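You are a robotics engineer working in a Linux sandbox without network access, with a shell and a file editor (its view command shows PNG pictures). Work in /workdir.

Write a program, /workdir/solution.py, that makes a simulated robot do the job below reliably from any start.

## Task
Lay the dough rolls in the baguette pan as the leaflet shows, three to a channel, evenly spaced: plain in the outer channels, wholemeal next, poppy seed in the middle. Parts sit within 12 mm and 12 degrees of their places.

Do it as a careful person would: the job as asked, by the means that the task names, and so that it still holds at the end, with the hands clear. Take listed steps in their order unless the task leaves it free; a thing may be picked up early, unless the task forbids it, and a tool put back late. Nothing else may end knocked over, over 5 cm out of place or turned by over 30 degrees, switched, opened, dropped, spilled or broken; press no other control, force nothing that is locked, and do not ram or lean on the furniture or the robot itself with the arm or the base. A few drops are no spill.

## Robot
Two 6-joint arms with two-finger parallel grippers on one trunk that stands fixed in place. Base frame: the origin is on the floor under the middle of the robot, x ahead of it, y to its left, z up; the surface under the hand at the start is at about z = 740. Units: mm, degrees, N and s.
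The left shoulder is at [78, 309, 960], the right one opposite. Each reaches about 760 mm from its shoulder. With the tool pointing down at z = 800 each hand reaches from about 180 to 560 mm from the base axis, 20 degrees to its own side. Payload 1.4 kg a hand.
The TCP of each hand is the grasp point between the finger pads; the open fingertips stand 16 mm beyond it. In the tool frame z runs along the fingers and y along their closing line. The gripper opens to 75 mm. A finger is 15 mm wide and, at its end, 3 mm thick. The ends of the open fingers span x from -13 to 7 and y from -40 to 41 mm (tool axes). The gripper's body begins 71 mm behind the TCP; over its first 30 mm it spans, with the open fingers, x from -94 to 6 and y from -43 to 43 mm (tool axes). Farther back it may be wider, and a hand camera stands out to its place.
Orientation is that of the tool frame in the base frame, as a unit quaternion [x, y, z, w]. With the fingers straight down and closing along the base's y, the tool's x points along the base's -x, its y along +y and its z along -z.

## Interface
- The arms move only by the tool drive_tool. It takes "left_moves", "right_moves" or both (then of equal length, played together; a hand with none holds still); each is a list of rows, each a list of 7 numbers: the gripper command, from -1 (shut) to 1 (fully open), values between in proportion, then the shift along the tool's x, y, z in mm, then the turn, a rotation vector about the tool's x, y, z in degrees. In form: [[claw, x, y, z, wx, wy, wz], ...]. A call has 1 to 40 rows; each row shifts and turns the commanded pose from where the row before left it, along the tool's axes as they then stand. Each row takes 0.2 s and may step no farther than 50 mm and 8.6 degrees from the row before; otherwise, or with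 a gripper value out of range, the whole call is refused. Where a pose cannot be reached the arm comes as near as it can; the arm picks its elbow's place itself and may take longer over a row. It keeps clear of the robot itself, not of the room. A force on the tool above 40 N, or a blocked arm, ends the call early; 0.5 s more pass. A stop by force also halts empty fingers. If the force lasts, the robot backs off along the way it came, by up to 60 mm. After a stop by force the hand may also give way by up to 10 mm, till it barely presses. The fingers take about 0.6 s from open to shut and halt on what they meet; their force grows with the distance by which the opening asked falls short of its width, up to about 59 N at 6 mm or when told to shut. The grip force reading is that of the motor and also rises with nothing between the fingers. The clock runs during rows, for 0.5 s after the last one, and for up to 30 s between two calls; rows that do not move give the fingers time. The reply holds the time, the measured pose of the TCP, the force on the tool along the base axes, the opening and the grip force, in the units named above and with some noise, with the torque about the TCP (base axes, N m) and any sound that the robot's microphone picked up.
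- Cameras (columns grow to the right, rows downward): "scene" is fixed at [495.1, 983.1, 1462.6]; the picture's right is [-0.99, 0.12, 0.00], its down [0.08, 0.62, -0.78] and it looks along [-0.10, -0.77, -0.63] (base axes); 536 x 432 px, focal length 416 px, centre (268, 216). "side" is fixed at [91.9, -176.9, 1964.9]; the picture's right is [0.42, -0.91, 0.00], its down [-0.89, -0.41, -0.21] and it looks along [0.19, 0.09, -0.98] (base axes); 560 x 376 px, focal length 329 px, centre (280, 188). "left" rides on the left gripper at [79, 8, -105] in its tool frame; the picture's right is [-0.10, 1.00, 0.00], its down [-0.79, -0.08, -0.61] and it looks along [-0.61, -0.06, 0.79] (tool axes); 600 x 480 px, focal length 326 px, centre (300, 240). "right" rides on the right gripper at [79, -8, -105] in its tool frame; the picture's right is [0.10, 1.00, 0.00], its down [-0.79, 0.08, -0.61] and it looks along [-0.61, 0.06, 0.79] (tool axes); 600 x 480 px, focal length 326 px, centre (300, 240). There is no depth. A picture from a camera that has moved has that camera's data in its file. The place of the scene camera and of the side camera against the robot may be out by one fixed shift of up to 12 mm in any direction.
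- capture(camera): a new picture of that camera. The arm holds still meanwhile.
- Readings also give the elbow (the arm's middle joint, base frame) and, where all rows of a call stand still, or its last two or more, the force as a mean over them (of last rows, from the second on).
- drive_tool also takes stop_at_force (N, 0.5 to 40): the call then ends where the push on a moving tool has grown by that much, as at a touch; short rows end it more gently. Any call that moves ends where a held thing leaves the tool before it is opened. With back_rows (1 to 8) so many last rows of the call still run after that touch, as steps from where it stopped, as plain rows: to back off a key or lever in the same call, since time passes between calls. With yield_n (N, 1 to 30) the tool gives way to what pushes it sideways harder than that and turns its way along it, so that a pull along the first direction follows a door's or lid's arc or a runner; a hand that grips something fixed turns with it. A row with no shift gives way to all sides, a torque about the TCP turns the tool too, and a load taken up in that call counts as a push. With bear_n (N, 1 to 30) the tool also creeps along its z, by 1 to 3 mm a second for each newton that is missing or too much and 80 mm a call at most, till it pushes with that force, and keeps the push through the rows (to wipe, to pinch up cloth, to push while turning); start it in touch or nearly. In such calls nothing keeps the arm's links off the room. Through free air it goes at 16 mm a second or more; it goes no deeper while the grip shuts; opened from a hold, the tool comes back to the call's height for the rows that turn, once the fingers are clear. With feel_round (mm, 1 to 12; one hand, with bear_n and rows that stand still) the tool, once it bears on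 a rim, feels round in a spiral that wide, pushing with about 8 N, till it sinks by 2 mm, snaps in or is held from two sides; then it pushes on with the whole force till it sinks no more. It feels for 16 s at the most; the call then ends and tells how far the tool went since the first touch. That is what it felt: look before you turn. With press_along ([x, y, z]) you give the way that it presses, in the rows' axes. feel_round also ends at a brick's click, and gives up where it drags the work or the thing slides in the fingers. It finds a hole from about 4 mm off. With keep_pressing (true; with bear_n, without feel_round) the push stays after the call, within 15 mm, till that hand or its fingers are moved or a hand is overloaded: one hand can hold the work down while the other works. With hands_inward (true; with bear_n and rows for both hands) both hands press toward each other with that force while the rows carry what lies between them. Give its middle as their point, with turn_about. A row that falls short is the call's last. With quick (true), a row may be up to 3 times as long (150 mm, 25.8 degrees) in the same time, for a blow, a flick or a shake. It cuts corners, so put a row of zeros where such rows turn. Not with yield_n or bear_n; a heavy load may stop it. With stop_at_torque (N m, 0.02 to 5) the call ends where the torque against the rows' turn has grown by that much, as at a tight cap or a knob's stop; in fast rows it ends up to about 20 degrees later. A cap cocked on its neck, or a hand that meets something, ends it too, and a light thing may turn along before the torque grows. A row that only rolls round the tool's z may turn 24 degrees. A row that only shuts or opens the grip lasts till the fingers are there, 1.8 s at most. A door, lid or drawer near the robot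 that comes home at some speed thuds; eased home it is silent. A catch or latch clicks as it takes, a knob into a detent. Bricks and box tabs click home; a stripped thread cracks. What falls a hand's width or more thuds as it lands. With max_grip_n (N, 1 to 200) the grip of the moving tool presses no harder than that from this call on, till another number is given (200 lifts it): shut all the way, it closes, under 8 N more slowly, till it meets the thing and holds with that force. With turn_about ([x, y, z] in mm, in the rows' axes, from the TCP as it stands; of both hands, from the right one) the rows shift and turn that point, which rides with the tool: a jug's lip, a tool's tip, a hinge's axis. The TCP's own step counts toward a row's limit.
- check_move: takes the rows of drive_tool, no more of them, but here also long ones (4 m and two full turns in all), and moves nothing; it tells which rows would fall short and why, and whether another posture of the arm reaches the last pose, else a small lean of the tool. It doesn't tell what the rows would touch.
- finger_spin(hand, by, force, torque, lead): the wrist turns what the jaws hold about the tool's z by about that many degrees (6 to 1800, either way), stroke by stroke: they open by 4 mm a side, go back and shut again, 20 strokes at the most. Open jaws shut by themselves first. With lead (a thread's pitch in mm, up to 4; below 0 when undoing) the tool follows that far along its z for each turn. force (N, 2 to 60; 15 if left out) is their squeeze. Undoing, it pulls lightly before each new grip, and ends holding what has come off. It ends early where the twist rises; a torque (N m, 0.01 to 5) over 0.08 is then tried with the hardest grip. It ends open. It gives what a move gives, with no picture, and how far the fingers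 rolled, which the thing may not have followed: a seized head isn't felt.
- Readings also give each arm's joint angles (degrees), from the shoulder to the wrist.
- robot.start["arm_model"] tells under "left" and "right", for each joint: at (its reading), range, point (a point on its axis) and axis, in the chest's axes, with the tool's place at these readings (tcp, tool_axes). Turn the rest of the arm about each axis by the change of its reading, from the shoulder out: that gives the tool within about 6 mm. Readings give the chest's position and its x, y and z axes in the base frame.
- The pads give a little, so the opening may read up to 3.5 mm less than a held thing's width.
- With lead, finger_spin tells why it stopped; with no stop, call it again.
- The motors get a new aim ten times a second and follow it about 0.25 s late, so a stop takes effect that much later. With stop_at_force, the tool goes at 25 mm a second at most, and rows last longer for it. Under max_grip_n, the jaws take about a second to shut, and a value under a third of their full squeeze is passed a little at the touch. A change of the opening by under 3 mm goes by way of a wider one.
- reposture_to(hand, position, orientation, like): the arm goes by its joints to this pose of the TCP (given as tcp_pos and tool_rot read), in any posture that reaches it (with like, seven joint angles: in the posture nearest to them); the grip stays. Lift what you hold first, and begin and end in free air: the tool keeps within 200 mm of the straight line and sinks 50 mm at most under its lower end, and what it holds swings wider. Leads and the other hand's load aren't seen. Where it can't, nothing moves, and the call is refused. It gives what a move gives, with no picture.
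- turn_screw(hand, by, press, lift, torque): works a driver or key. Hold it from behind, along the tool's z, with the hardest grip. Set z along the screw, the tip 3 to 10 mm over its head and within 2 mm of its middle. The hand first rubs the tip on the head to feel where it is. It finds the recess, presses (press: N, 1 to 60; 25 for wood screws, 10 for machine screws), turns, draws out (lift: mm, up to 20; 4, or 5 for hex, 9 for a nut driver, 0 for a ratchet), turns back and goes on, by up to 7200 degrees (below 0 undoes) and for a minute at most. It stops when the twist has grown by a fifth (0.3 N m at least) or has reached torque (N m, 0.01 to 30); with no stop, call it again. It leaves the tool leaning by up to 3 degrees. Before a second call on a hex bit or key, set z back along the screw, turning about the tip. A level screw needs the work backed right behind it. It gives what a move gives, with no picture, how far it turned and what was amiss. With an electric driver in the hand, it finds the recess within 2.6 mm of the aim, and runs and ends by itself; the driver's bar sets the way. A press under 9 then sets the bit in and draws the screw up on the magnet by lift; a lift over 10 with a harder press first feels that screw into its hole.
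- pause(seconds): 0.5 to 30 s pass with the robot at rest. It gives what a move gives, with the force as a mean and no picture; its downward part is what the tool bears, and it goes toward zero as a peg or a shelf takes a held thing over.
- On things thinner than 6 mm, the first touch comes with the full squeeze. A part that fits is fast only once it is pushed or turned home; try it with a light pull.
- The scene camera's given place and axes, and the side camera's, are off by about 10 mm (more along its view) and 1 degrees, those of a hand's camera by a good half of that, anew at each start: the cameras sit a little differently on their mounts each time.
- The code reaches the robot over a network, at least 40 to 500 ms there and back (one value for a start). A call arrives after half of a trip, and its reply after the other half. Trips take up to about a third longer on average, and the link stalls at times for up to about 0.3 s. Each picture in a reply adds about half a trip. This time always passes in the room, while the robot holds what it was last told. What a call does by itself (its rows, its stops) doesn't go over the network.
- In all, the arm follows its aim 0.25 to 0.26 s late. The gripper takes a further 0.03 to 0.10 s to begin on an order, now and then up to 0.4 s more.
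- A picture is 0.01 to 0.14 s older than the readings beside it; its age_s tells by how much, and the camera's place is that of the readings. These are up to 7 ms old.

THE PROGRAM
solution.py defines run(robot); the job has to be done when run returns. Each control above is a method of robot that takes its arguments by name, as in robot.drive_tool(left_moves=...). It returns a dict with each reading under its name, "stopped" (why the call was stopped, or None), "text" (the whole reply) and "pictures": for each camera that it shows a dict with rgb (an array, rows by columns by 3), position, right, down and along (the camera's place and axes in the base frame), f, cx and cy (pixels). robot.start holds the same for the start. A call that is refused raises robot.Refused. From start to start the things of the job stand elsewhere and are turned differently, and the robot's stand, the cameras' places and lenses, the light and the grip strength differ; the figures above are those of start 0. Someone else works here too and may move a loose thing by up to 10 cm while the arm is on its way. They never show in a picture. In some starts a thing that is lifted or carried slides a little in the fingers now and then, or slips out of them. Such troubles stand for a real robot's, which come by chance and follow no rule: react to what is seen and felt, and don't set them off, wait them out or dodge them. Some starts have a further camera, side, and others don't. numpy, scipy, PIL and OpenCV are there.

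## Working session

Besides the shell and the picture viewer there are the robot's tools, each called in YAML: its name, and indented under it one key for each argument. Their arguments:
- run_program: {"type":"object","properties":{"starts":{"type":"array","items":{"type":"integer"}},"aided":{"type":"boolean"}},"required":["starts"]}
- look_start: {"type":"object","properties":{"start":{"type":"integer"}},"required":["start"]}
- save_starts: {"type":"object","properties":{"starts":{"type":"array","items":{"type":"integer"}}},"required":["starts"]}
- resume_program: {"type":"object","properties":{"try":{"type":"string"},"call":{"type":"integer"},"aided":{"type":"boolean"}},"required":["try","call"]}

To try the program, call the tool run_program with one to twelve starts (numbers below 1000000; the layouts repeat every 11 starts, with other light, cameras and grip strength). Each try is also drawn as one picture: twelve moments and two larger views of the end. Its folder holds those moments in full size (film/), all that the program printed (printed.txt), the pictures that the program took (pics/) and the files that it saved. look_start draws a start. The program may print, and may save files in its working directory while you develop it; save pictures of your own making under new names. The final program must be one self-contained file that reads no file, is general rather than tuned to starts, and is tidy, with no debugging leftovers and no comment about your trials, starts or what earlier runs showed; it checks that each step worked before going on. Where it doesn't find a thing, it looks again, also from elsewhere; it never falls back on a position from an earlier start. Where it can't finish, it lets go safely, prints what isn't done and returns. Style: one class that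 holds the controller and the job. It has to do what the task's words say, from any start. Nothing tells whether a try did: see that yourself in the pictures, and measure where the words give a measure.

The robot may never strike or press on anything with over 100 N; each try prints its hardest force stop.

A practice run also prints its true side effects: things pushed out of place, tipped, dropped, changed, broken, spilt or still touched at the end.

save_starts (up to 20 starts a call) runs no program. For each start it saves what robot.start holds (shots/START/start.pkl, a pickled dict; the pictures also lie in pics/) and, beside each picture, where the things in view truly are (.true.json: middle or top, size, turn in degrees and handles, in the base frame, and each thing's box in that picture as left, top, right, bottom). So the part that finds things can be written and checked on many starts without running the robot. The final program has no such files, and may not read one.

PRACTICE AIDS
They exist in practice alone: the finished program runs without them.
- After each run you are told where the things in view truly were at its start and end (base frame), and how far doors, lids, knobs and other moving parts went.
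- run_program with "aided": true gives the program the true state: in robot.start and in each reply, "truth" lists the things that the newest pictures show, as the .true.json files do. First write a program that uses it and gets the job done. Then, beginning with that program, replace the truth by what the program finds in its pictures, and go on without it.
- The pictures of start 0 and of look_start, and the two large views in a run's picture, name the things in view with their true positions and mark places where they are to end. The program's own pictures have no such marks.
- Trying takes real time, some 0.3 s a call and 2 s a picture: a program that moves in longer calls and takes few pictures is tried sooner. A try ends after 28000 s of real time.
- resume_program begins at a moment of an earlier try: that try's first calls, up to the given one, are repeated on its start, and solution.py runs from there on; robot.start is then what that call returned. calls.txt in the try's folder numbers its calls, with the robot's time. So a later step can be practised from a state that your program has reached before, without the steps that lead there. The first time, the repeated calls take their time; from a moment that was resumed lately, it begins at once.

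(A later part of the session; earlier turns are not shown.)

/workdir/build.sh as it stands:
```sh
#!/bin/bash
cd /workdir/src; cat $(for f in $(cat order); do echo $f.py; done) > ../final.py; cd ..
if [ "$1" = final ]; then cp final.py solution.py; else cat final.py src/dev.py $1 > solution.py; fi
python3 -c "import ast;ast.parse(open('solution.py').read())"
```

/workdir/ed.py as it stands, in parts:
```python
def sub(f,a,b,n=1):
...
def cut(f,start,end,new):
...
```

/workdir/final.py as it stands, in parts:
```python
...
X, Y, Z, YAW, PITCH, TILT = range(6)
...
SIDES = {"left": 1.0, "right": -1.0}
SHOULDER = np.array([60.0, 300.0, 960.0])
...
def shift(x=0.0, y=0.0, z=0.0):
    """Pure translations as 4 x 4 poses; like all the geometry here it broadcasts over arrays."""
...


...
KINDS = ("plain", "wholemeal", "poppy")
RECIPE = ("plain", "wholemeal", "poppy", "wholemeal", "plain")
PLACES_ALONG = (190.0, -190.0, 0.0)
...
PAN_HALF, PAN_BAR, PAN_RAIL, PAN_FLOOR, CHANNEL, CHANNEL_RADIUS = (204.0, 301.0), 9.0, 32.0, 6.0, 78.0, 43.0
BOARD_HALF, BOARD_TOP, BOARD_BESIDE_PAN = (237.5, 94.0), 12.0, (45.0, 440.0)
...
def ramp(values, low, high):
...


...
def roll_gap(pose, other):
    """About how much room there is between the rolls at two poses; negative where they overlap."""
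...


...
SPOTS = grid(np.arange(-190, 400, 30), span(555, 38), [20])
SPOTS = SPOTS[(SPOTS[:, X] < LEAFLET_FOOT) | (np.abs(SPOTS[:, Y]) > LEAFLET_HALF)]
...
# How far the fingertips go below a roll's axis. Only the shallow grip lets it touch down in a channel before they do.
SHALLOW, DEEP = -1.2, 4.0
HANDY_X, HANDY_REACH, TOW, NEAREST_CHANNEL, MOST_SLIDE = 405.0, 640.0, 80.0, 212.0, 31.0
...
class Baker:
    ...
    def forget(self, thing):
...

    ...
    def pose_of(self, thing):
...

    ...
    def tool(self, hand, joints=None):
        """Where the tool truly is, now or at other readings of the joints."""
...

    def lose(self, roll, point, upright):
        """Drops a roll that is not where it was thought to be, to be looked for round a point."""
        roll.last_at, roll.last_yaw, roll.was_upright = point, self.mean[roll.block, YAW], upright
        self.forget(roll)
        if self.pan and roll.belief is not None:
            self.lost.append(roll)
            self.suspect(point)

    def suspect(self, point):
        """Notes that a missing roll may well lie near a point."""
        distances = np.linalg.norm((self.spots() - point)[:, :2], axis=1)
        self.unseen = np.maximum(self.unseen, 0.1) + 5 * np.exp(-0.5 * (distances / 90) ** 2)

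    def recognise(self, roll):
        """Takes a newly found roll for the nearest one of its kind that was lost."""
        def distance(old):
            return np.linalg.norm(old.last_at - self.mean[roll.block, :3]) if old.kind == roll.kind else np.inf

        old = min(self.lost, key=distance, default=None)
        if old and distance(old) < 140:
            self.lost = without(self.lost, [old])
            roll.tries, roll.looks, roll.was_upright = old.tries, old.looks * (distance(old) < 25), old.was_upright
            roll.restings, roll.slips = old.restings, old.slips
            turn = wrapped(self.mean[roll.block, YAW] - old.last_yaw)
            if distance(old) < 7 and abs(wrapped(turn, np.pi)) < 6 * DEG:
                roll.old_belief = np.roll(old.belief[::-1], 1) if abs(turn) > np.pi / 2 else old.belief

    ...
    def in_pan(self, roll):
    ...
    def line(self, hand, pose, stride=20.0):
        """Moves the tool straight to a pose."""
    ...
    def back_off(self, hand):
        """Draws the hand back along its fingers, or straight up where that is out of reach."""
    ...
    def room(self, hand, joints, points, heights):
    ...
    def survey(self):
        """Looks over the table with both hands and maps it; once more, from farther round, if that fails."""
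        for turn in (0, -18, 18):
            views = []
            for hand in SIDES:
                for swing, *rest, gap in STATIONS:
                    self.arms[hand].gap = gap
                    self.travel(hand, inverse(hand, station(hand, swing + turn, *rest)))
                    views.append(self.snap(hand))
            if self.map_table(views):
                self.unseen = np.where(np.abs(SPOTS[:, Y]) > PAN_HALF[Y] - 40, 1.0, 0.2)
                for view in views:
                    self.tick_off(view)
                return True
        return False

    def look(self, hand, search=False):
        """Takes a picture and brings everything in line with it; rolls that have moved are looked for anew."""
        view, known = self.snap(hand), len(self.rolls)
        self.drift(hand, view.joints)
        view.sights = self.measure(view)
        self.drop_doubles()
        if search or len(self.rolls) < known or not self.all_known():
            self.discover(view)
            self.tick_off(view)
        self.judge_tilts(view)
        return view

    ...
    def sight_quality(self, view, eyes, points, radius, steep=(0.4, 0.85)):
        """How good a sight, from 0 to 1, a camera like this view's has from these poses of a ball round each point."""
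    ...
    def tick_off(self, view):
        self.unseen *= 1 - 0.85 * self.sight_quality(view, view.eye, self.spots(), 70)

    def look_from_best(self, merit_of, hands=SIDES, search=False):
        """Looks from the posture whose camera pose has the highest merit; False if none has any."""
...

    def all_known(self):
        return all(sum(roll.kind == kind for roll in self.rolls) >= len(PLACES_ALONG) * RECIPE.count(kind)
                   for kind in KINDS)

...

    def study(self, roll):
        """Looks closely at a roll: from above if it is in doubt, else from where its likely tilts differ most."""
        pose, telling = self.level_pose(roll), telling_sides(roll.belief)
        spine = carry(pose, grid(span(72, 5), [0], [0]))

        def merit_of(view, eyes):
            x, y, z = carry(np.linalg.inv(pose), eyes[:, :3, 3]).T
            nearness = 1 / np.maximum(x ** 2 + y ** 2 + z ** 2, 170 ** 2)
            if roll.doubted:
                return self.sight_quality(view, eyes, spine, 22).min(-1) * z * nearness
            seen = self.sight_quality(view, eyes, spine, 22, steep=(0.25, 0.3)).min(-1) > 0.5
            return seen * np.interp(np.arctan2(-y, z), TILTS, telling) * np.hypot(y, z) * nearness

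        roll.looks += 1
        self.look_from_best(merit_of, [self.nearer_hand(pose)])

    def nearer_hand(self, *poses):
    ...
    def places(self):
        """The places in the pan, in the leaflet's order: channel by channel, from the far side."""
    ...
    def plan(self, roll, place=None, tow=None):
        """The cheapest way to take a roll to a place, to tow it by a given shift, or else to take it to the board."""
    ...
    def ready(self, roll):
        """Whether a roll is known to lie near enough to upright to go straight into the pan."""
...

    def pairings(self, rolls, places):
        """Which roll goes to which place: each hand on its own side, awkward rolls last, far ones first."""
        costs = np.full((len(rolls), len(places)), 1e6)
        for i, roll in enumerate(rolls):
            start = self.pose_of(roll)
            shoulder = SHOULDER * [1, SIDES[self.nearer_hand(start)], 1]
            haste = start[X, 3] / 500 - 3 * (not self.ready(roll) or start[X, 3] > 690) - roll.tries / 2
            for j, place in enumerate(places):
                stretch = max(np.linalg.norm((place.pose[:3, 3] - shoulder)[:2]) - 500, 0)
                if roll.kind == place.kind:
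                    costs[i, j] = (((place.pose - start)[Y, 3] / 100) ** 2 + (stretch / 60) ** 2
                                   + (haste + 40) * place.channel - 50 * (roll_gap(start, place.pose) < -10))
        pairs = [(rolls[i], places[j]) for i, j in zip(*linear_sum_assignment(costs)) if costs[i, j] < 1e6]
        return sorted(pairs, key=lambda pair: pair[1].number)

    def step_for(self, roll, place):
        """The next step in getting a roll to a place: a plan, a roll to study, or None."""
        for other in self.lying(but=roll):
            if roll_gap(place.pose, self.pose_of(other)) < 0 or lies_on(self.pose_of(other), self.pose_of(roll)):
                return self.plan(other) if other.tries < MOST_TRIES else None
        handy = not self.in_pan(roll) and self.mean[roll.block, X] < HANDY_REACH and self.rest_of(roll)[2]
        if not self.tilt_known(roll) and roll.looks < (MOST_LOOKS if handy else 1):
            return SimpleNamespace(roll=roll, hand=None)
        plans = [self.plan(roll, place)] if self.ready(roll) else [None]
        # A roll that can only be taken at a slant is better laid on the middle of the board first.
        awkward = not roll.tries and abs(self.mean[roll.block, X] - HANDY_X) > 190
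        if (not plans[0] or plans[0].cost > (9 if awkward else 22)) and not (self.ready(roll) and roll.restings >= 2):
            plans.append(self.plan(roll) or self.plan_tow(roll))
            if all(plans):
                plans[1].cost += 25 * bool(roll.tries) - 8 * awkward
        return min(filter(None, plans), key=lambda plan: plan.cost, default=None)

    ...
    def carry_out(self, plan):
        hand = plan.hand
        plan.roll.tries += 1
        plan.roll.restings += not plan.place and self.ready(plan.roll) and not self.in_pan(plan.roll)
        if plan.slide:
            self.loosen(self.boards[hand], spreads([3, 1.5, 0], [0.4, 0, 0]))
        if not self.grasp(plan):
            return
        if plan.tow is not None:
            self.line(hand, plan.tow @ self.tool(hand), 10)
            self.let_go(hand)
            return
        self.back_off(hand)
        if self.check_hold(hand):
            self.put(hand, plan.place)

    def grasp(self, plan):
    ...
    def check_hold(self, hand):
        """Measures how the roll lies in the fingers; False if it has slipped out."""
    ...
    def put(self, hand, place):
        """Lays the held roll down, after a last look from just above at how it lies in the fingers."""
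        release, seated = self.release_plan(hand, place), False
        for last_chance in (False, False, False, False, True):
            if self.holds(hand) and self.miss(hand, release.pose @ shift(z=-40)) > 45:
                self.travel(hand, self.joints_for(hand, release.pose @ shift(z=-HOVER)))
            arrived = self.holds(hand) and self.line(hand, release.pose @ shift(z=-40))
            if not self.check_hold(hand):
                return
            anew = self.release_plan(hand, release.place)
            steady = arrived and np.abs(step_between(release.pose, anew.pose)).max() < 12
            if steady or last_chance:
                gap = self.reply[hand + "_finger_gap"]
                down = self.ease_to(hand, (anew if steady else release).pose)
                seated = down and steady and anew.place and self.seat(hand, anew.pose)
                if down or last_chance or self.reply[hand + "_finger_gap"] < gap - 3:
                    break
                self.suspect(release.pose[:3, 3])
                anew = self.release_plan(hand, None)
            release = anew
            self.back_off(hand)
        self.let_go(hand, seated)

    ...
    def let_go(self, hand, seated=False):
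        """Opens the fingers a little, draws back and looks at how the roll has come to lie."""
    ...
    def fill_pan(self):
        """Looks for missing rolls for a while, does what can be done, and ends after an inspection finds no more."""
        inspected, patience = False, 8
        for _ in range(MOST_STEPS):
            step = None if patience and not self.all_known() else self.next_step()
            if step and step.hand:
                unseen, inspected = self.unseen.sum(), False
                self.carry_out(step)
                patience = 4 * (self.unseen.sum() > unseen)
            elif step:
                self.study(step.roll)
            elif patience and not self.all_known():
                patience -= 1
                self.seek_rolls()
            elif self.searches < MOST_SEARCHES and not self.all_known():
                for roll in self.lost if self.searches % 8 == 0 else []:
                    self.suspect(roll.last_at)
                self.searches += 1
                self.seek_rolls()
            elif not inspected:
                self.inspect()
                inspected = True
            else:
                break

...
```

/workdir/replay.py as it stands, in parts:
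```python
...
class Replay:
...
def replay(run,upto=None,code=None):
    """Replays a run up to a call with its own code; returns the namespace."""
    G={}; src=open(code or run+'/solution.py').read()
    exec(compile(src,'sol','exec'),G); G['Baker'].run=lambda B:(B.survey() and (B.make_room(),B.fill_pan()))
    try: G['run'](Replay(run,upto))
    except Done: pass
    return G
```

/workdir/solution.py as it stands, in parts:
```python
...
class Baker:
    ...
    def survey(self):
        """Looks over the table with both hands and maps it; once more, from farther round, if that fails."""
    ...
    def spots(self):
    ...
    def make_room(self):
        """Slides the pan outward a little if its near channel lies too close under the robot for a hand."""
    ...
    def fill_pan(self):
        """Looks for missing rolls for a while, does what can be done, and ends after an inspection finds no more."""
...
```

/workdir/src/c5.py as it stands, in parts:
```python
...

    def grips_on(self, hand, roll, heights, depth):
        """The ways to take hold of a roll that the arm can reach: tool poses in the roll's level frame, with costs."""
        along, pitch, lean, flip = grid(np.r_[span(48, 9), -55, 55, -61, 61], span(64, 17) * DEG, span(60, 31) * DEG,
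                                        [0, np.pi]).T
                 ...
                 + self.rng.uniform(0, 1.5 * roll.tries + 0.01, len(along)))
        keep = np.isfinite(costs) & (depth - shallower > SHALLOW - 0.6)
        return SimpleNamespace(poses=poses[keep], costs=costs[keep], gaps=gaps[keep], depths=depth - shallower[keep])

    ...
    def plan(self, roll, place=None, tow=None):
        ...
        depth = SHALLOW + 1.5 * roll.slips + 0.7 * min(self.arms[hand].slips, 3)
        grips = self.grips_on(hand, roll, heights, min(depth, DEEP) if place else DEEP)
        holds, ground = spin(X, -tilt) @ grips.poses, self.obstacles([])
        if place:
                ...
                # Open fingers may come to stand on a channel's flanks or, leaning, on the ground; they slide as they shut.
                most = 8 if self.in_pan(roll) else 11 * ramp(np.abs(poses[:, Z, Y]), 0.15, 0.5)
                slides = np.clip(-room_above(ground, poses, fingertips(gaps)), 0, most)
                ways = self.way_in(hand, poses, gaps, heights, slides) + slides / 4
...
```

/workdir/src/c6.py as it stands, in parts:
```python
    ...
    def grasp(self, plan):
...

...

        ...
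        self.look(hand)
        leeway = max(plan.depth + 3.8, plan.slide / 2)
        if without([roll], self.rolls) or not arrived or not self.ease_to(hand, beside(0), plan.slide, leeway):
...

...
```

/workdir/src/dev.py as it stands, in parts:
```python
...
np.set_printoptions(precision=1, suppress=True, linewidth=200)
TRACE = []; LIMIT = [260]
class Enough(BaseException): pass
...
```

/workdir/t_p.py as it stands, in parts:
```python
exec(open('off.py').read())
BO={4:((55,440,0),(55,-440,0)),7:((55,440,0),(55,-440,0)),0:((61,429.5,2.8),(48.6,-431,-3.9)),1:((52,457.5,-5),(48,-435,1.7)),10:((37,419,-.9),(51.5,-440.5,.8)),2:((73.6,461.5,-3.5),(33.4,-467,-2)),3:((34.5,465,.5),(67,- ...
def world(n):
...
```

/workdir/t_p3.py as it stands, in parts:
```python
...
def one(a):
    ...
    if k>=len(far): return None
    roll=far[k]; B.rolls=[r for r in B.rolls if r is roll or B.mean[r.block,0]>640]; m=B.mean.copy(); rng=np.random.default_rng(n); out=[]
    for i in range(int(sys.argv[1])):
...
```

View /workdir/crop.png

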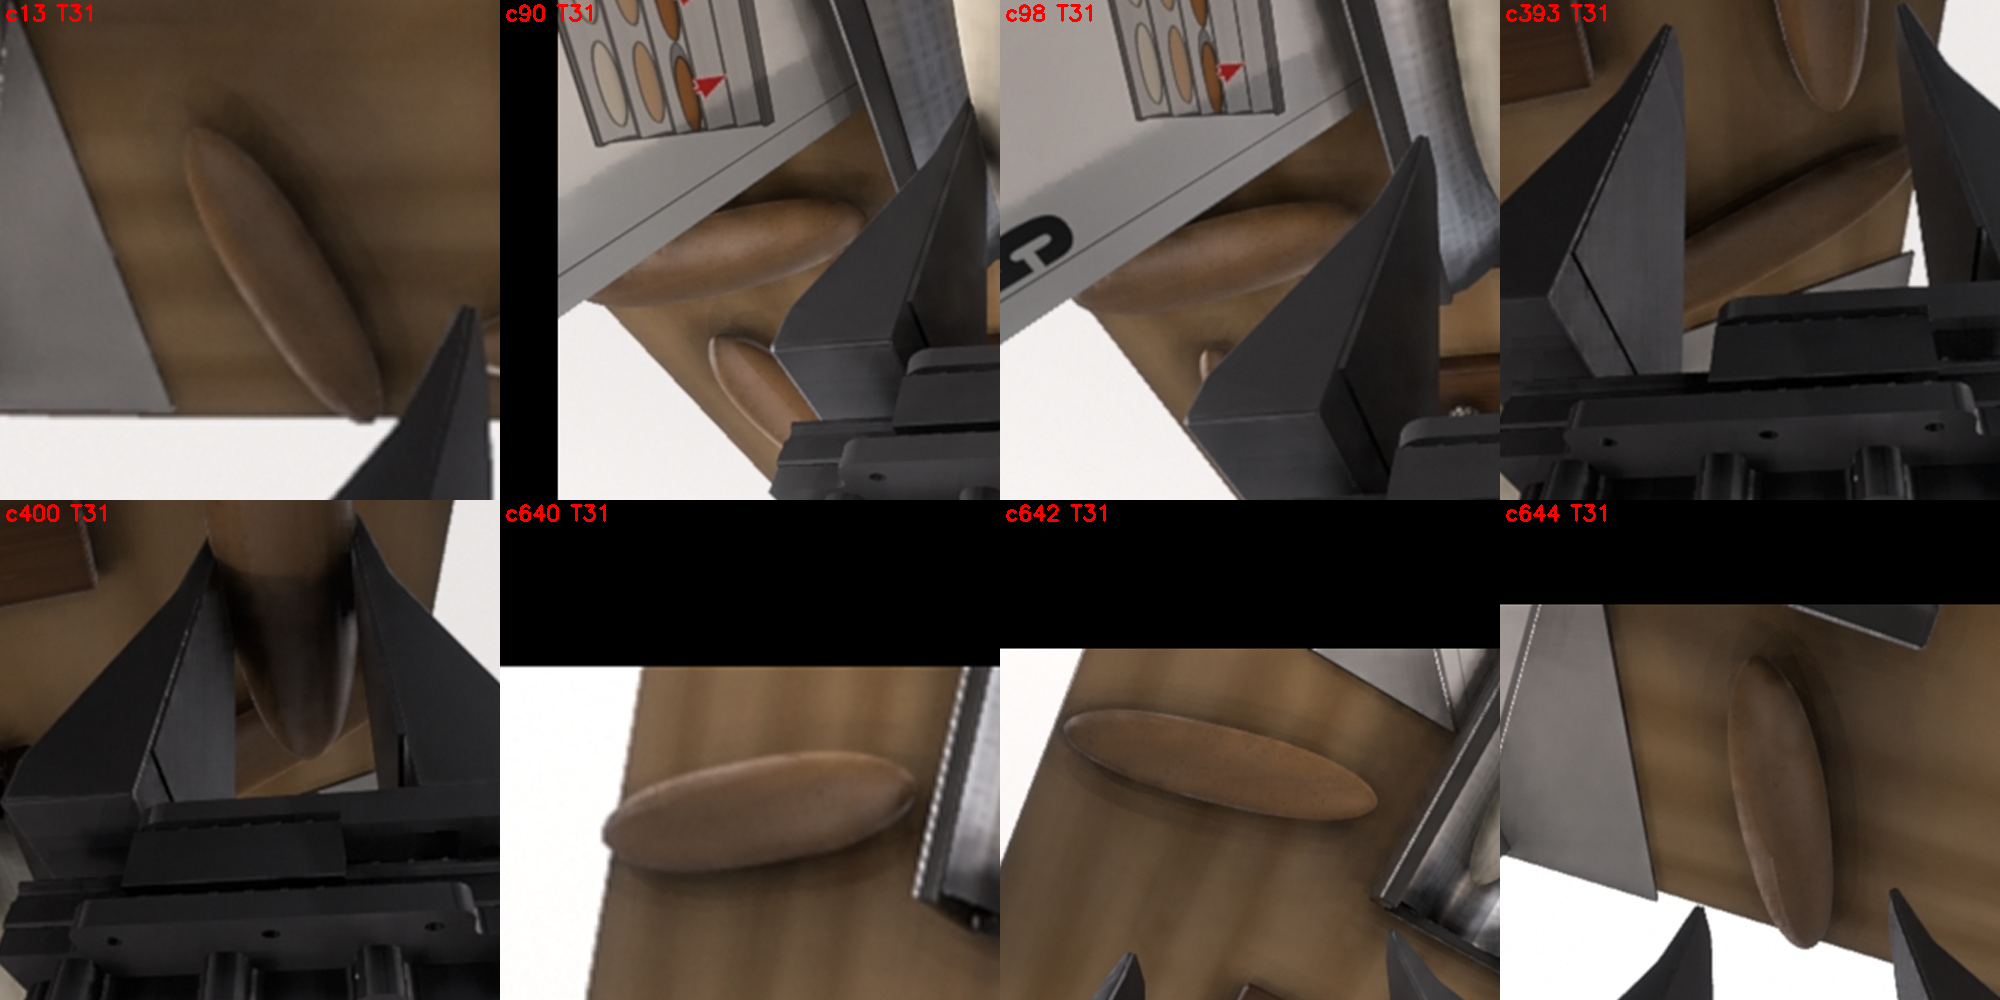

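```bash
cd /workdir && grep -n "SPOTS\|LEAFLET" src/shapes.py src/geo.py src/vis.py src/find.py | head -20; sed -n '/^def behind_leaflet/,/^$/p' src/*.py; cat > un.py <<'E'
from replay import *
import numpy as np
run='runs/'+sys.argv[1]; G={}; exec(compile(open(run+'/solution.py').read(),'sol','exec'),G); B_=G['Baker']; seek=B_.seek_rolls; ims=[]
def spy(B):
    im=np.zeros((200,320,3),np.uint8)
    for p,u in zip(B.spots(),B.unseen): cv2.circle(im,(int(160-p[1]/5),int(190-p[0]/5)),2,(0,int(255*min(u,1)**.5),int(255*min(u/5,1))),-1)
    cv2.circle(im,(int(160-float(sys.argv[4])/5),int(190-float(sys.argv[3])/5)),5,(255,0,0),1); cv2.putText(im,str(len(B.robot.log)),(5,190),0,.5,(255,255,255)); ims.append(im); seek(B)
B_.seek_rolls=spy; B_.run=lambda B:(B.survey() and (B.make_room(),B.fill_pan()))
try: G['run'](Replay(run,int(sys.argv[2])))
except Done: pass
ims+=[ims[0]*0]*(-len(ims)%4); cv2.imwrite('crop.png',np.vstack([np.hstack(ims[i:i+4]) for i in range(0,len(ims),4)]))
E
time python3 un.py 035_start14 240 666 326
```

```text
src/shapes.py:12:LEAFLET_FOOT, LEAFLET_HALF, LEAFLET_SLOPE, LEAFLET_TOP = 220.0, 235.0, 1.5, 320.0
src/shapes.py:75:    behind, before = points @ [LEAFLET_SLOPE, 0, -1], eyes @ [-LEAFLET_SLOPE, 0, 1]
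src/shapes.py:78:    return (behind > 0) & (before > 0) & (np.abs(y) < LEAFLET_HALF - 12) & (z < LEAFLET_TOP)
src/find.py:33:        around = (np.abs(x - 40) < PAN_HALF[X] + 40) & (np.abs(y) > LEAFLET_HALF) & (np.abs(y) < PAN_HALF[Y] + 60)
src/find.py:34:        pattern = np.where(on_pan, np.where(np.abs(y) > LEAFLET_HALF, -1.0, -0.2), around)
src/find.py:165:SPOTS = grid(np.arange(-190, 400, 30), span(555, 38), [20])
src/find.py:166:SPOTS = SPOTS[(SPOTS[:, X] < LEAFLET_FOOT) | (np.abs(SPOTS[:, Y]) > LEAFLET_HALF)]
def behind_leaflet(leaflet, points, eyes):
    """For each eye, which points the leaning sheet of the leaflet hides from it."""
    points, eyes = carry(np.linalg.inv(leaflet), points), carry(np.linalg.inv(leaflet), eyes[..., None, :])
    behind, before = points @ [LEAFLET_SLOPE, 0, -1], eyes @ [-LEAFLET_SLOPE, 0, 1]
    share = behind / np.maximum(behind + before, 1e-6)
    y, z = (points[:, axis] + share * (eyes[..., axis] - points[:, axis]) for axis in (Y, Z))
    return (behind > 0) & (before > 0) & (np.abs(y) < LEAFLET_HALF - 12) & (z < LEAFLET_TOP)

real	1m44.547s
user	1m42.105s
sys	0m2.636s
```

View /workdir/crop.png

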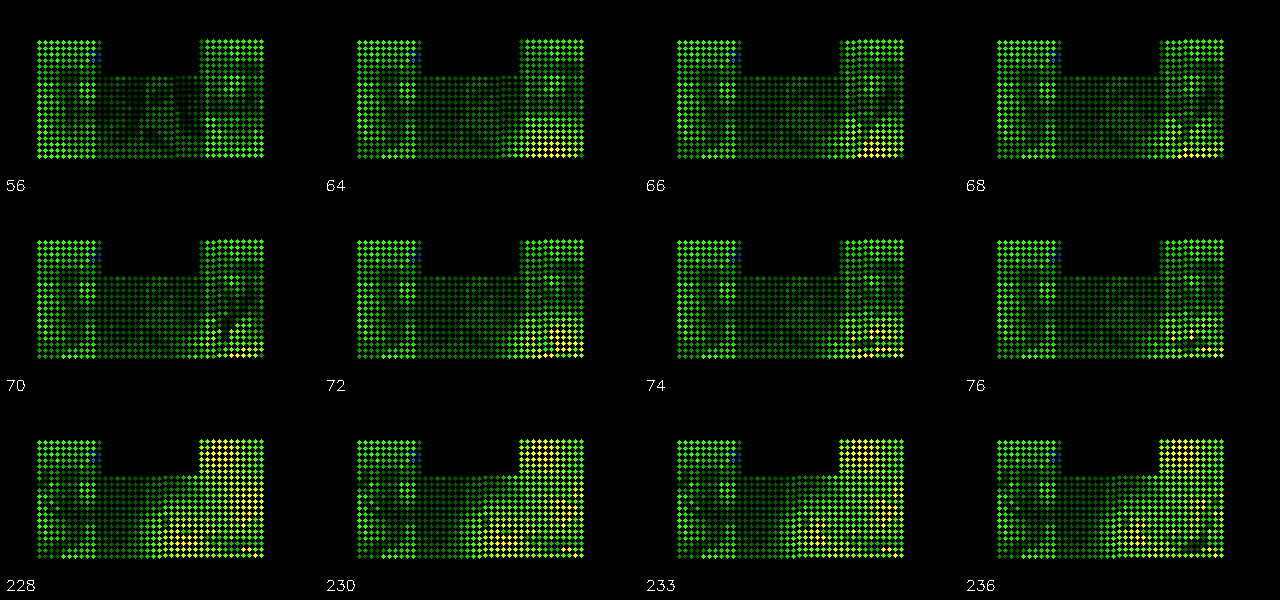

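```bash
cd /workdir && cp -r src old/src12 && cat ed.py && cat > e45.py <<'E'
from ed import *
cut('c2','    def lose(self','    def recognise(self','''    def lose(self, roll, point, upright):
        """Drops a roll that is not where it was thought to be, to be looked for round a point."""
        roll.last_at, roll.last_yaw, roll.was_upright = point, self.mean[roll.block, YAW], upright
        self.forget(roll)
        if self.pan and roll.belief is not None:
            self.lost.append(roll)
            self.suspect(roll)

    def suspect(self, roll):
        """Notes where a lost roll may lie. One that was never handled may have been seen by mistake."""
        roll.unseen = 0.1 + 5 * self.around(roll.last_at) if roll.tries else 0.5 * self.around(roll.last_at)

    def around(self, point):
        return np.exp(-0.5 * (np.linalg.norm((self.spots() - point)[:, :2], axis=1) / 90) ** 2)

''')
sub('c4','''                self.unseen = np.where(np.abs(SPOTS[:, Y]) > PAN_HALF[Y] - 40, 1.0, 0.2)
''','''                # A roll is overlooked most easily on the bare table beyond the pan and the boards.
                self.unseen = np.where(np.abs(SPOTS[:, Y]) > PAN_HALF[Y] - 40, 0.5, 0.1) + (SPOTS[:, X] > PAN_HALF[X])
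''')
sub('c4','''        self.unseen *= 1 - 0.85 * self.sight_quality(view, view.eye, self.spots(), 70)
''','''        for search in (self, *self.lost):
            search.unseen *= 1 - 0.85 * self.sight_quality(view, view.eye, self.spots(), 70)
''')
cut('c4','    def all_known(self','    def study(self','''    def missing(self):
        """The kinds of which fewer rolls are known than the pan takes."""
        return [kind for kind in KINDS
                if sum(roll.kind == kind for roll in self.rolls) < len(PLACES_ALONG) * RECIPE.count(kind)]

    def hopes(self):
        """For each spot, how likely it is that a missing roll has been overlooked there."""
        return self.unseen + sum(roll.unseen for roll in self.lost if roll.kind in self.missing())

    def seek_rolls(self):
        weights = np.sqrt(self.hopes())
        drawn = self.rng.choice(len(SPOTS), 220, p=weights / weights.sum())
        points, weights = self.spots()[drawn], weights[drawn]
        self.look_from_best(lambda view, eyes: self.sight_quality(view, eyes, points, 70) @ weights, search=True)

''')
sub('c4','not self.all_known()','self.missing()',0)
sub('c6','not self.all_known()','self.missing()',0)
sub('c6','self.suspect(release.pose[:3, 3])','self.unseen += 5 * self.around(release.pose[:3, 3])')
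sub('c6','self.suspect(roll.last_at)','self.suspect(roll)')
sub('c6','unseen, inspected = self.unseen.sum(), False','hopes, inspected = self.hopes().sum(), False')
sub('c6','patience = 4 * (self.unseen.sum() > unseen)','patience = 4 * (self.hopes().sum() > hopes)')
sub('c6','''            self.line(hand, plan.tow @ self.tool(hand), 10)
            self.let_go(hand)
            return
        self.back_off(hand)
        if self.check_hold(hand):
            self.put(hand, plan.place)
''','''            self.tow(hand, plan.tow)
            return
        self.back_off(hand)
        if self.check_hold(hand):
            self.put(hand, plan.place)

    def tow(self, hand, way):
        """Draws the held roll nearer, with the fingertips lifted over the board's edge on the way."""
        start = self.tool(hand)
        for pose in (shift(z=2 * BOARD_TOP) @ start, shift(z=BOARD_TOP) @ way @ start, way @ start):
            self.line(hand, pose, 10)
        self.let_go(hand)
''')
cut('c5','    def pairings(self','    def step_for(self','''    def pairings(self, rolls, places):
        """Which roll goes to which place: each hand on its own side, awkward rolls last, far ones first.

        A roll that has been laid on the middle of a board is in the way there and comes first. One that
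        makes no headway waits till the others have made room."""
        costs, stuck = np.full((len(rolls), len(places)), 1e6), []
        for i, roll in enumerate(rolls):
            start = self.pose_of(roll)
            shoulder = SHOULDER * [1, SIDES[self.nearer_hand(start)], 1]
            central = abs(start[X, 3] - HANDY_X) < 150
            stuck.append(roll.tries >= (6 if central else 3) and not self.ready(roll))
            awkward = not self.ready(roll) or start[X, 3] > 690
            haste = start[X, 3] / 500 + (1 if central and 0 < roll.tries < 6 else -3 * awkward - roll.tries / 2)
            for j, place in enumerate(places):
                stretch = max(np.linalg.norm((place.pose[:3, 3] - shoulder)[:2]) - 500, 0)
                if roll.kind == place.kind:
                    costs[i, j] = (((place.pose - start)[Y, 3] / 100) ** 2 + (stretch / 60) ** 2
                                   + (haste + 40) * place.channel - 50 * (roll_gap(start, place.pose) < -10))
        pairs = sorted(zip(*linear_sum_assignment(costs)), key=lambda pair: (stuck[pair[0]], pair[1]))
        return [(rolls[i], places[j]) for i, j in pairs if costs[i, j] < 1e6]

''')
E
python3 e45.py && grep -n "all_known" src/*.py *.py | grep -v "^e[0-9]\|final.py\|solution.py" | head; sed -i 's/^BO={4:((55,440,0),(55,-440,0)),7:((55,440,0),(55,-440,0)),/BO={4:((49,432,.5),(33,-427,-2.3)),7:((60,459.5,2.3),(52.5,-450,2.1)),/' t_p.py; ./build.sh; cat off.py | head -20; time python3 t_p3.py 10
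```

```text
def sub(f,a,b,n=1):
    s=open('src/'+f.removesuffix('.py')+'.py').read(); assert s.count(a)>=1,(f,a); open('src/'+f.removesuffix('.py')+'.py','w').write(s.replace(a,b) if n==0 else s.replace(a,b,n))
def cut(f,start,end,new):
    s=open('src/'+f.removesuffix('.py')+'.py').read(); i=s.index(start); j=s.index(end,i+1) if end else len(s); open('src/'+f.removesuffix('.py')+'.py','w').write(s[:i]+new+s[j:])
import pickle,sys,time,glob,os
os.environ['OMP_NUM_THREADS']=os.environ['OPENBLAS_NUM_THREADS']='1'
exec(''.join(open(f'src/{f}.py').read() for f in open('src/order').read().split()))
from mos import mosaic
np.set_printoptions(precision=1,suppress=True,linewidth=190)
def shots(run):
    L=pickle.load(open(run+'/log.pkl','rb')); B=Baker(SimpleNamespace(start=L[0][2])); out=[]; note=None
    for n,k,r in L:
        if 'left_tcp_pos' in r: B.reply=r
        if n=='note': note=k
        if n=='capture' and k['camera'] in SIDES:
            v=B.view_from(k['camera'],r['pictures'][k['camera']]); v.note=note; v.reply=B.reply; out.append(v)
    return B,out
def draw(v,sights,K=1):
    im=np.clip((v.rgb[...,::-1]/255)**.75*270,0,255).astype(np.uint8); im=cv2.resize(im,None,fx=K,fy=K).copy()
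    for s in sights:
        for p,ok in zip(s.pixels[:,2],s.found): cv2.circle(im,tuple(np.round((p+.5)*K-.5).astype(int).tolist()),1,(0,255,0) if ok else (0,0,255),-1)
    return im
def kind_of(t): return [k for k in KINDS if k in t['name']][0]
def axis_of(t):
0 [727. 319.] y67 31/d4 30/d4 31/d4 31/d4 31/d4 31/d4 31/d4 31/d4 32/d3 32/d3
1 [758. 391.] y-159 12/d4 12/d4 12/d4 12/d4 12/d4 12/d4 12/d4 14/d4 12/d4 12/d4
1 [753. 596.] y17 19/d4T 19/d4T 20/d4T 19/d4T 18/d4T 19/d4T 18/d4T 23/d4T 19/d4T 17/d4T
1 [ 726. -346.] y9 11/d4 11/d4 11/d4 11/d4 11/d4 11/d4 11/d4 11/d4 11/d4 11/d4
2 [739. 366.] y-150 11/d4 10/d4 10/d4 10/d4 10/d4 10/d4 10/d4 10/d4 10/d4 10/d4
4 [706. 468.] y-156 11/d4 11/d4 11/d4 11/d4 11/d4 11/d4 11/d4 11/d4 11/d4 11/d4
5 [742. 440.] y97 38/d4 38/d3 38/d3 38/d2 39/d3 40/d3 38/d4 39/d2 41/d4 38/d3
6 [756. 384.] y144 46/d4 42/d4 40/d4 41/d4 42/d4 40/d4 41/d4 40/d4 42/d4 40/d4
6 [ 709. -418.] y111 67/d1 61/d4 61/d4 61/d4 61/d3 63/d4 66/d2 61/d4 63/d4 65/d4
7 [699. 538.] y86 44/d-1 -- 44/d-0 42/d-0 21/d-0T 52/d-2 25/d-2T -- 29/d1T 44/d-2
7 [ 747. -332.] y-95 47/d2 48/d1 47/d2 47/d3 47/d3 47/d2 48/d1 48/d2 47/d2 47/d2
8 [763. 471.] y106 62/d0 61/d0 60/d3 65/d-1 61/d3 64/d-1 62/d1 61/d3 61/d2 58/d4
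8 [ 702. -423.] y-75 10/d3 10/d4 9/d4 10/d4 9/d4 10/d4 10/d4 9/d4 9/d4 9/d4
9 [692. 491.] y-28 11/d4 10/d4 10/d4 11/d3 11/d4 11/d4 11/d4 11/d3 11/d4 10/d4
9 [716. 366.] y-21 9/d4 9/d4 9/d4 9/d4 9/d4 9/d4 9/d4 9/d4 9/d4 9/d4
10 [767. 439.] y100 -- -- -- -- -- -- -- -- -- --
10 [763. 244.] y159 15/d4 18/d4 15/d4 24/d4 15/d4 16/d4 15/d4 15/d4 15/d4 15/d4
10 [ 774. -457.] y118 111/d-2 102/d1 87/d0 91/d-1 85/d1 -- 115/d-0 89/d-1 101/d-1 87/d-1
real	0m37.290s
user	1m5.446s
sys	0m5.840s
```

```bash
cd /workdir && cat > e46.py <<'E'
from ed import *
sub('plan','''SHALLOW, DEEP = -1.2, 4.0''','''SHALLOW, DEEP, ENOUGH_TO_LIFT, ENOUGH_TO_TOW = -1.2, 4.0, -1.8, -5.0''')
sub('c5','def grips_on(self, hand, roll, heights, depth):','def grips_on(self, hand, roll, heights, depth, least):')
sub('c5','(depth - shallower > SHALLOW - 0.6)','(depth - shallower > least)')
sub('c5','''min(depth, DEEP) if place else DEEP)
''','''min(depth, DEEP) if place else DEEP,
                              ENOUGH_TO_LIFT if tow is None else ENOUGH_TO_TOW)
''')
sub('c6','max(plan.depth + 3.8, plan.slide / 2)','max(plan.depth + 3.8, plan.slide / 2, 2)')
E
python3 e46.py; ./build.sh; sed -i 's/if r is roll or B.mean\[r.block,0\]>640\]/if r is roll or B.mean[r.block,0]>690]/' t_p3.py; python3 t_p3.py 12 | grep "^7\|^10\|^8"; python3 t_p.py 0 1 2 3 4 > o1.txt & python3 t_p.py 5 6 7 8 9 10 > o2.txt; wait; cut -c1-20 o1.txt o2.txt; grep -ho "LEFT.*" o1.txt o2.txt; tail -1 o2.txt
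```

```text
7 [699. 538.] y86 44/d-1 -- 44/d-0 42/d-0 21/d-0T 52/d-2 25/d-2T -- 29/d1T 44/d-2 45/d-2 45/d-2
7 [ 747. -332.] y-95 47/d2 48/d1 47/d2 47/d3 47/d3 47/d2 48/d1 48/d2 47/d2 47/d2 47/d2 48/d2
8 [763. 471.] y106 62/d0 61/d0 59/d3 65/d-1 60/d3 63/d3 62/d1 61/d3 61/d2 58/d4 63/d1 61/d2
8 [ 702. -423.] y-75 10/d3 10/d4 9/d4 10/d4 9/d4 10/d4 10/d4 9/d4 9/d4 9/d4 10/d4 9/d4
10 [767. 439.] y100 48/d0 49/d4 52/d1 51/d1 51/d2 55/d-1 49/d1 52/d0 52/d1 51/d1 49/d4 52/d-0
10 [763. 244.] y159 15/d4 18/d4 15/d4 24/d4 15/d4 16/d4 15/d4 15/d4 15/d4 15/d4 15/d4 15/d4
10 [ 774. -457.] y118 111/d-2 102/d1 87/d0 91/d-1 85/d1 72/d-3T 115/d-0 89/d-1 101/d-1 87/d-1 104/d-0 66/d-4T
0 7 000111222333444 
1 8 000111222333444 
2 6 000111222333444 
3 19 000111222333444
4 5 000111222333444 
5 8 000111222333444 
6 6 000111222333444 
7 6 000111222333444 
8 10 000111222333444
9 7 000111222333444 
10 7 000111222333444
LEFT [] []
LEFT [] []
LEFT [] []
LEFT [] []
LEFT [] []
LEFT [] []
LEFT [] []
LEFT [] []
LEFT [] []
LEFT [] []
LEFT [] []
10 7 000111222333444 wh[669. 421.]>B c3 s-0 l20 p-0 d4 g55 sl0 e35 R16,-0e94; wh[ 630. -496.]>4 c7 s7 l-12 p16 d-1 g55 sl0 e34 R-9,16e64; po[ 774. -457.]>B c107 s21 l44 p-22 d-1 g47 sl5 e27 R-7,-26e82; po[763. 244.]>B c23 s45 l8 p-43 d4 g52 sl0 e38 R37,-40e115; wh[767. 439.]>B c59 s-4 l-48 p-11 d1 g55 sl8 e35 R38,-12e126 LEFT [] []
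```

```bash
cd /workdir && cat > e47.py <<'E'
from ed import *
sub('c5','''                most = 8 if self.in_pan(roll) else 11 * ramp(np.abs(poses[:, Z, Y]), 0.15, 0.5)
''','''                leaning = ramp(np.abs(poses[:, Z, Y]), 0.15, 0.5)
                most = 8 if self.in_pan(roll) else 11 * leaning + 6 * (tow is not None)
''')
E
python3 e47.py; ./build.sh; python3 t_p3.py 30 | grep "^7\|^10\|^1 "
```

```text
1 [758. 391.] y-159 12/d4 12/d4 12/d4 12/d4 12/d4 12/d4 12/d4 14/d4 12/d4 12/d4 12/d4 12/d4 12/d4 12/d4 12/d4 12/d4 12/d4 12/d4 13/d4 12/d4 12/d4 12/d4 12/d4 12/d4 12/d4 12/d4 12/d4 13/d4 12/d4 12/d4
1 [753. 596.] y17 19/d4T 19/d4T 20/d4T 19/d4T 18/d4T 19/d4T 18/d4T 23/d4T 19/d4T 17/d4T 19/d4T 19/d4T 18/d4T 19/d4T 17/d4T 18/d4T 18/d4T 18/d4T 21/d4T 18/d4T 18/d4T 18/d4T 17/d4T 19/d4T 19/d4T 19/d4T 20/d4T 20/d4T 19/d4T 19/d4T
1 [ 726. -346.] y9 11/d4 11/d4 11/d4 11/d4 11/d4 11/d4 11/d4 11/d4 11/d4 11/d4 11/d4 11/d4 11/d4 11/d4 11/d4 11/d4 11/d4 11/d4 11/d4 11/d4 11/d4 11/d4 11/d4 11/d4 11/d4 11/d4 11/d4 11/d4 11/d4 11/d4
7 [699. 538.] y86 44/d-1 27/d4T 44/d-0 42/d-0 21/d-0T 52/d-2 25/d-2T 26/d4T 26/d4T 44/d-2 45/d-2 45/d-2 31/d4T 42/d-1 26/d4T 43/d-1 27/d4T 31/d-2 31/d-2 46/d-0 39/d4 25/d4T 24/d4T 25/d-2T 37/d-2 28/d4T 31/d-2 25/d-0T 29/d-1 31/d4T
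7 [ 747. -332.] y-95 47/d2 48/d1 47/d2 47/d3 47/d3 47/d2 48/d1 48/d2 47/d2 47/d2 47/d2 48/d2 48/d1 47/d3 47/d2 47/d3 48/d2 46/d4 47/d2 47/d3 46/d4 47/d2 47/d3 48/d1 47/d4 48/d1 46/d4 48/d1 44/d4 51/d-1
10 [767. 439.] y100 48/d0 49/d4 52/d1 51/d1 51/d2 55/d-1 49/d1 52/d0 52/d1 51/d1 49/d4 52/d-0 52/d1 51/d1 50/d2 51/d1 53/d0 48/d2 52/d-0 52/d2 51/d1 53/d-1 51/d1 54/d-1 53/d-1 51/d3 53/d1 51/d4 48/d4 53/d-1
10 [763. 244.] y159 15/d4 18/d4 15/d4 24/d4 15/d4 16/d4 15/d4 15/d4 15/d4 15/d4 15/d4 15/d4 15/d4 15/d4 19/d4 20/d4 18/d4 15/d4 15/d4 15/d4 15/d4 15/d4 19/d4 16/d4 15/d4 15/d4 16/d4 19/d4 15/d4 15/d4
10 [ 774. -457.] y118 111/d-2 102/d1 87/d0 91/d-1 85/d1 72/d-3T 115/d-0 89/d-1 101/d-1 87/d-1 104/d-0 66/d-4T 113/d-1 112/d-1 86/d1 112/d-1 104/d-0 87/d-0 71/d-2T 84/d1 111/d-1 69/d-3T 103/d-1 72/d-3T 68/d-3T 94/d1 89/d-0 99/d3 100/d1 --
```

```bash
cd /workdir && sed -i 's/LIMIT = \[260\]/LIMIT = [380]/' src/dev.py && ./build.sh
```

```text
(no output)
```

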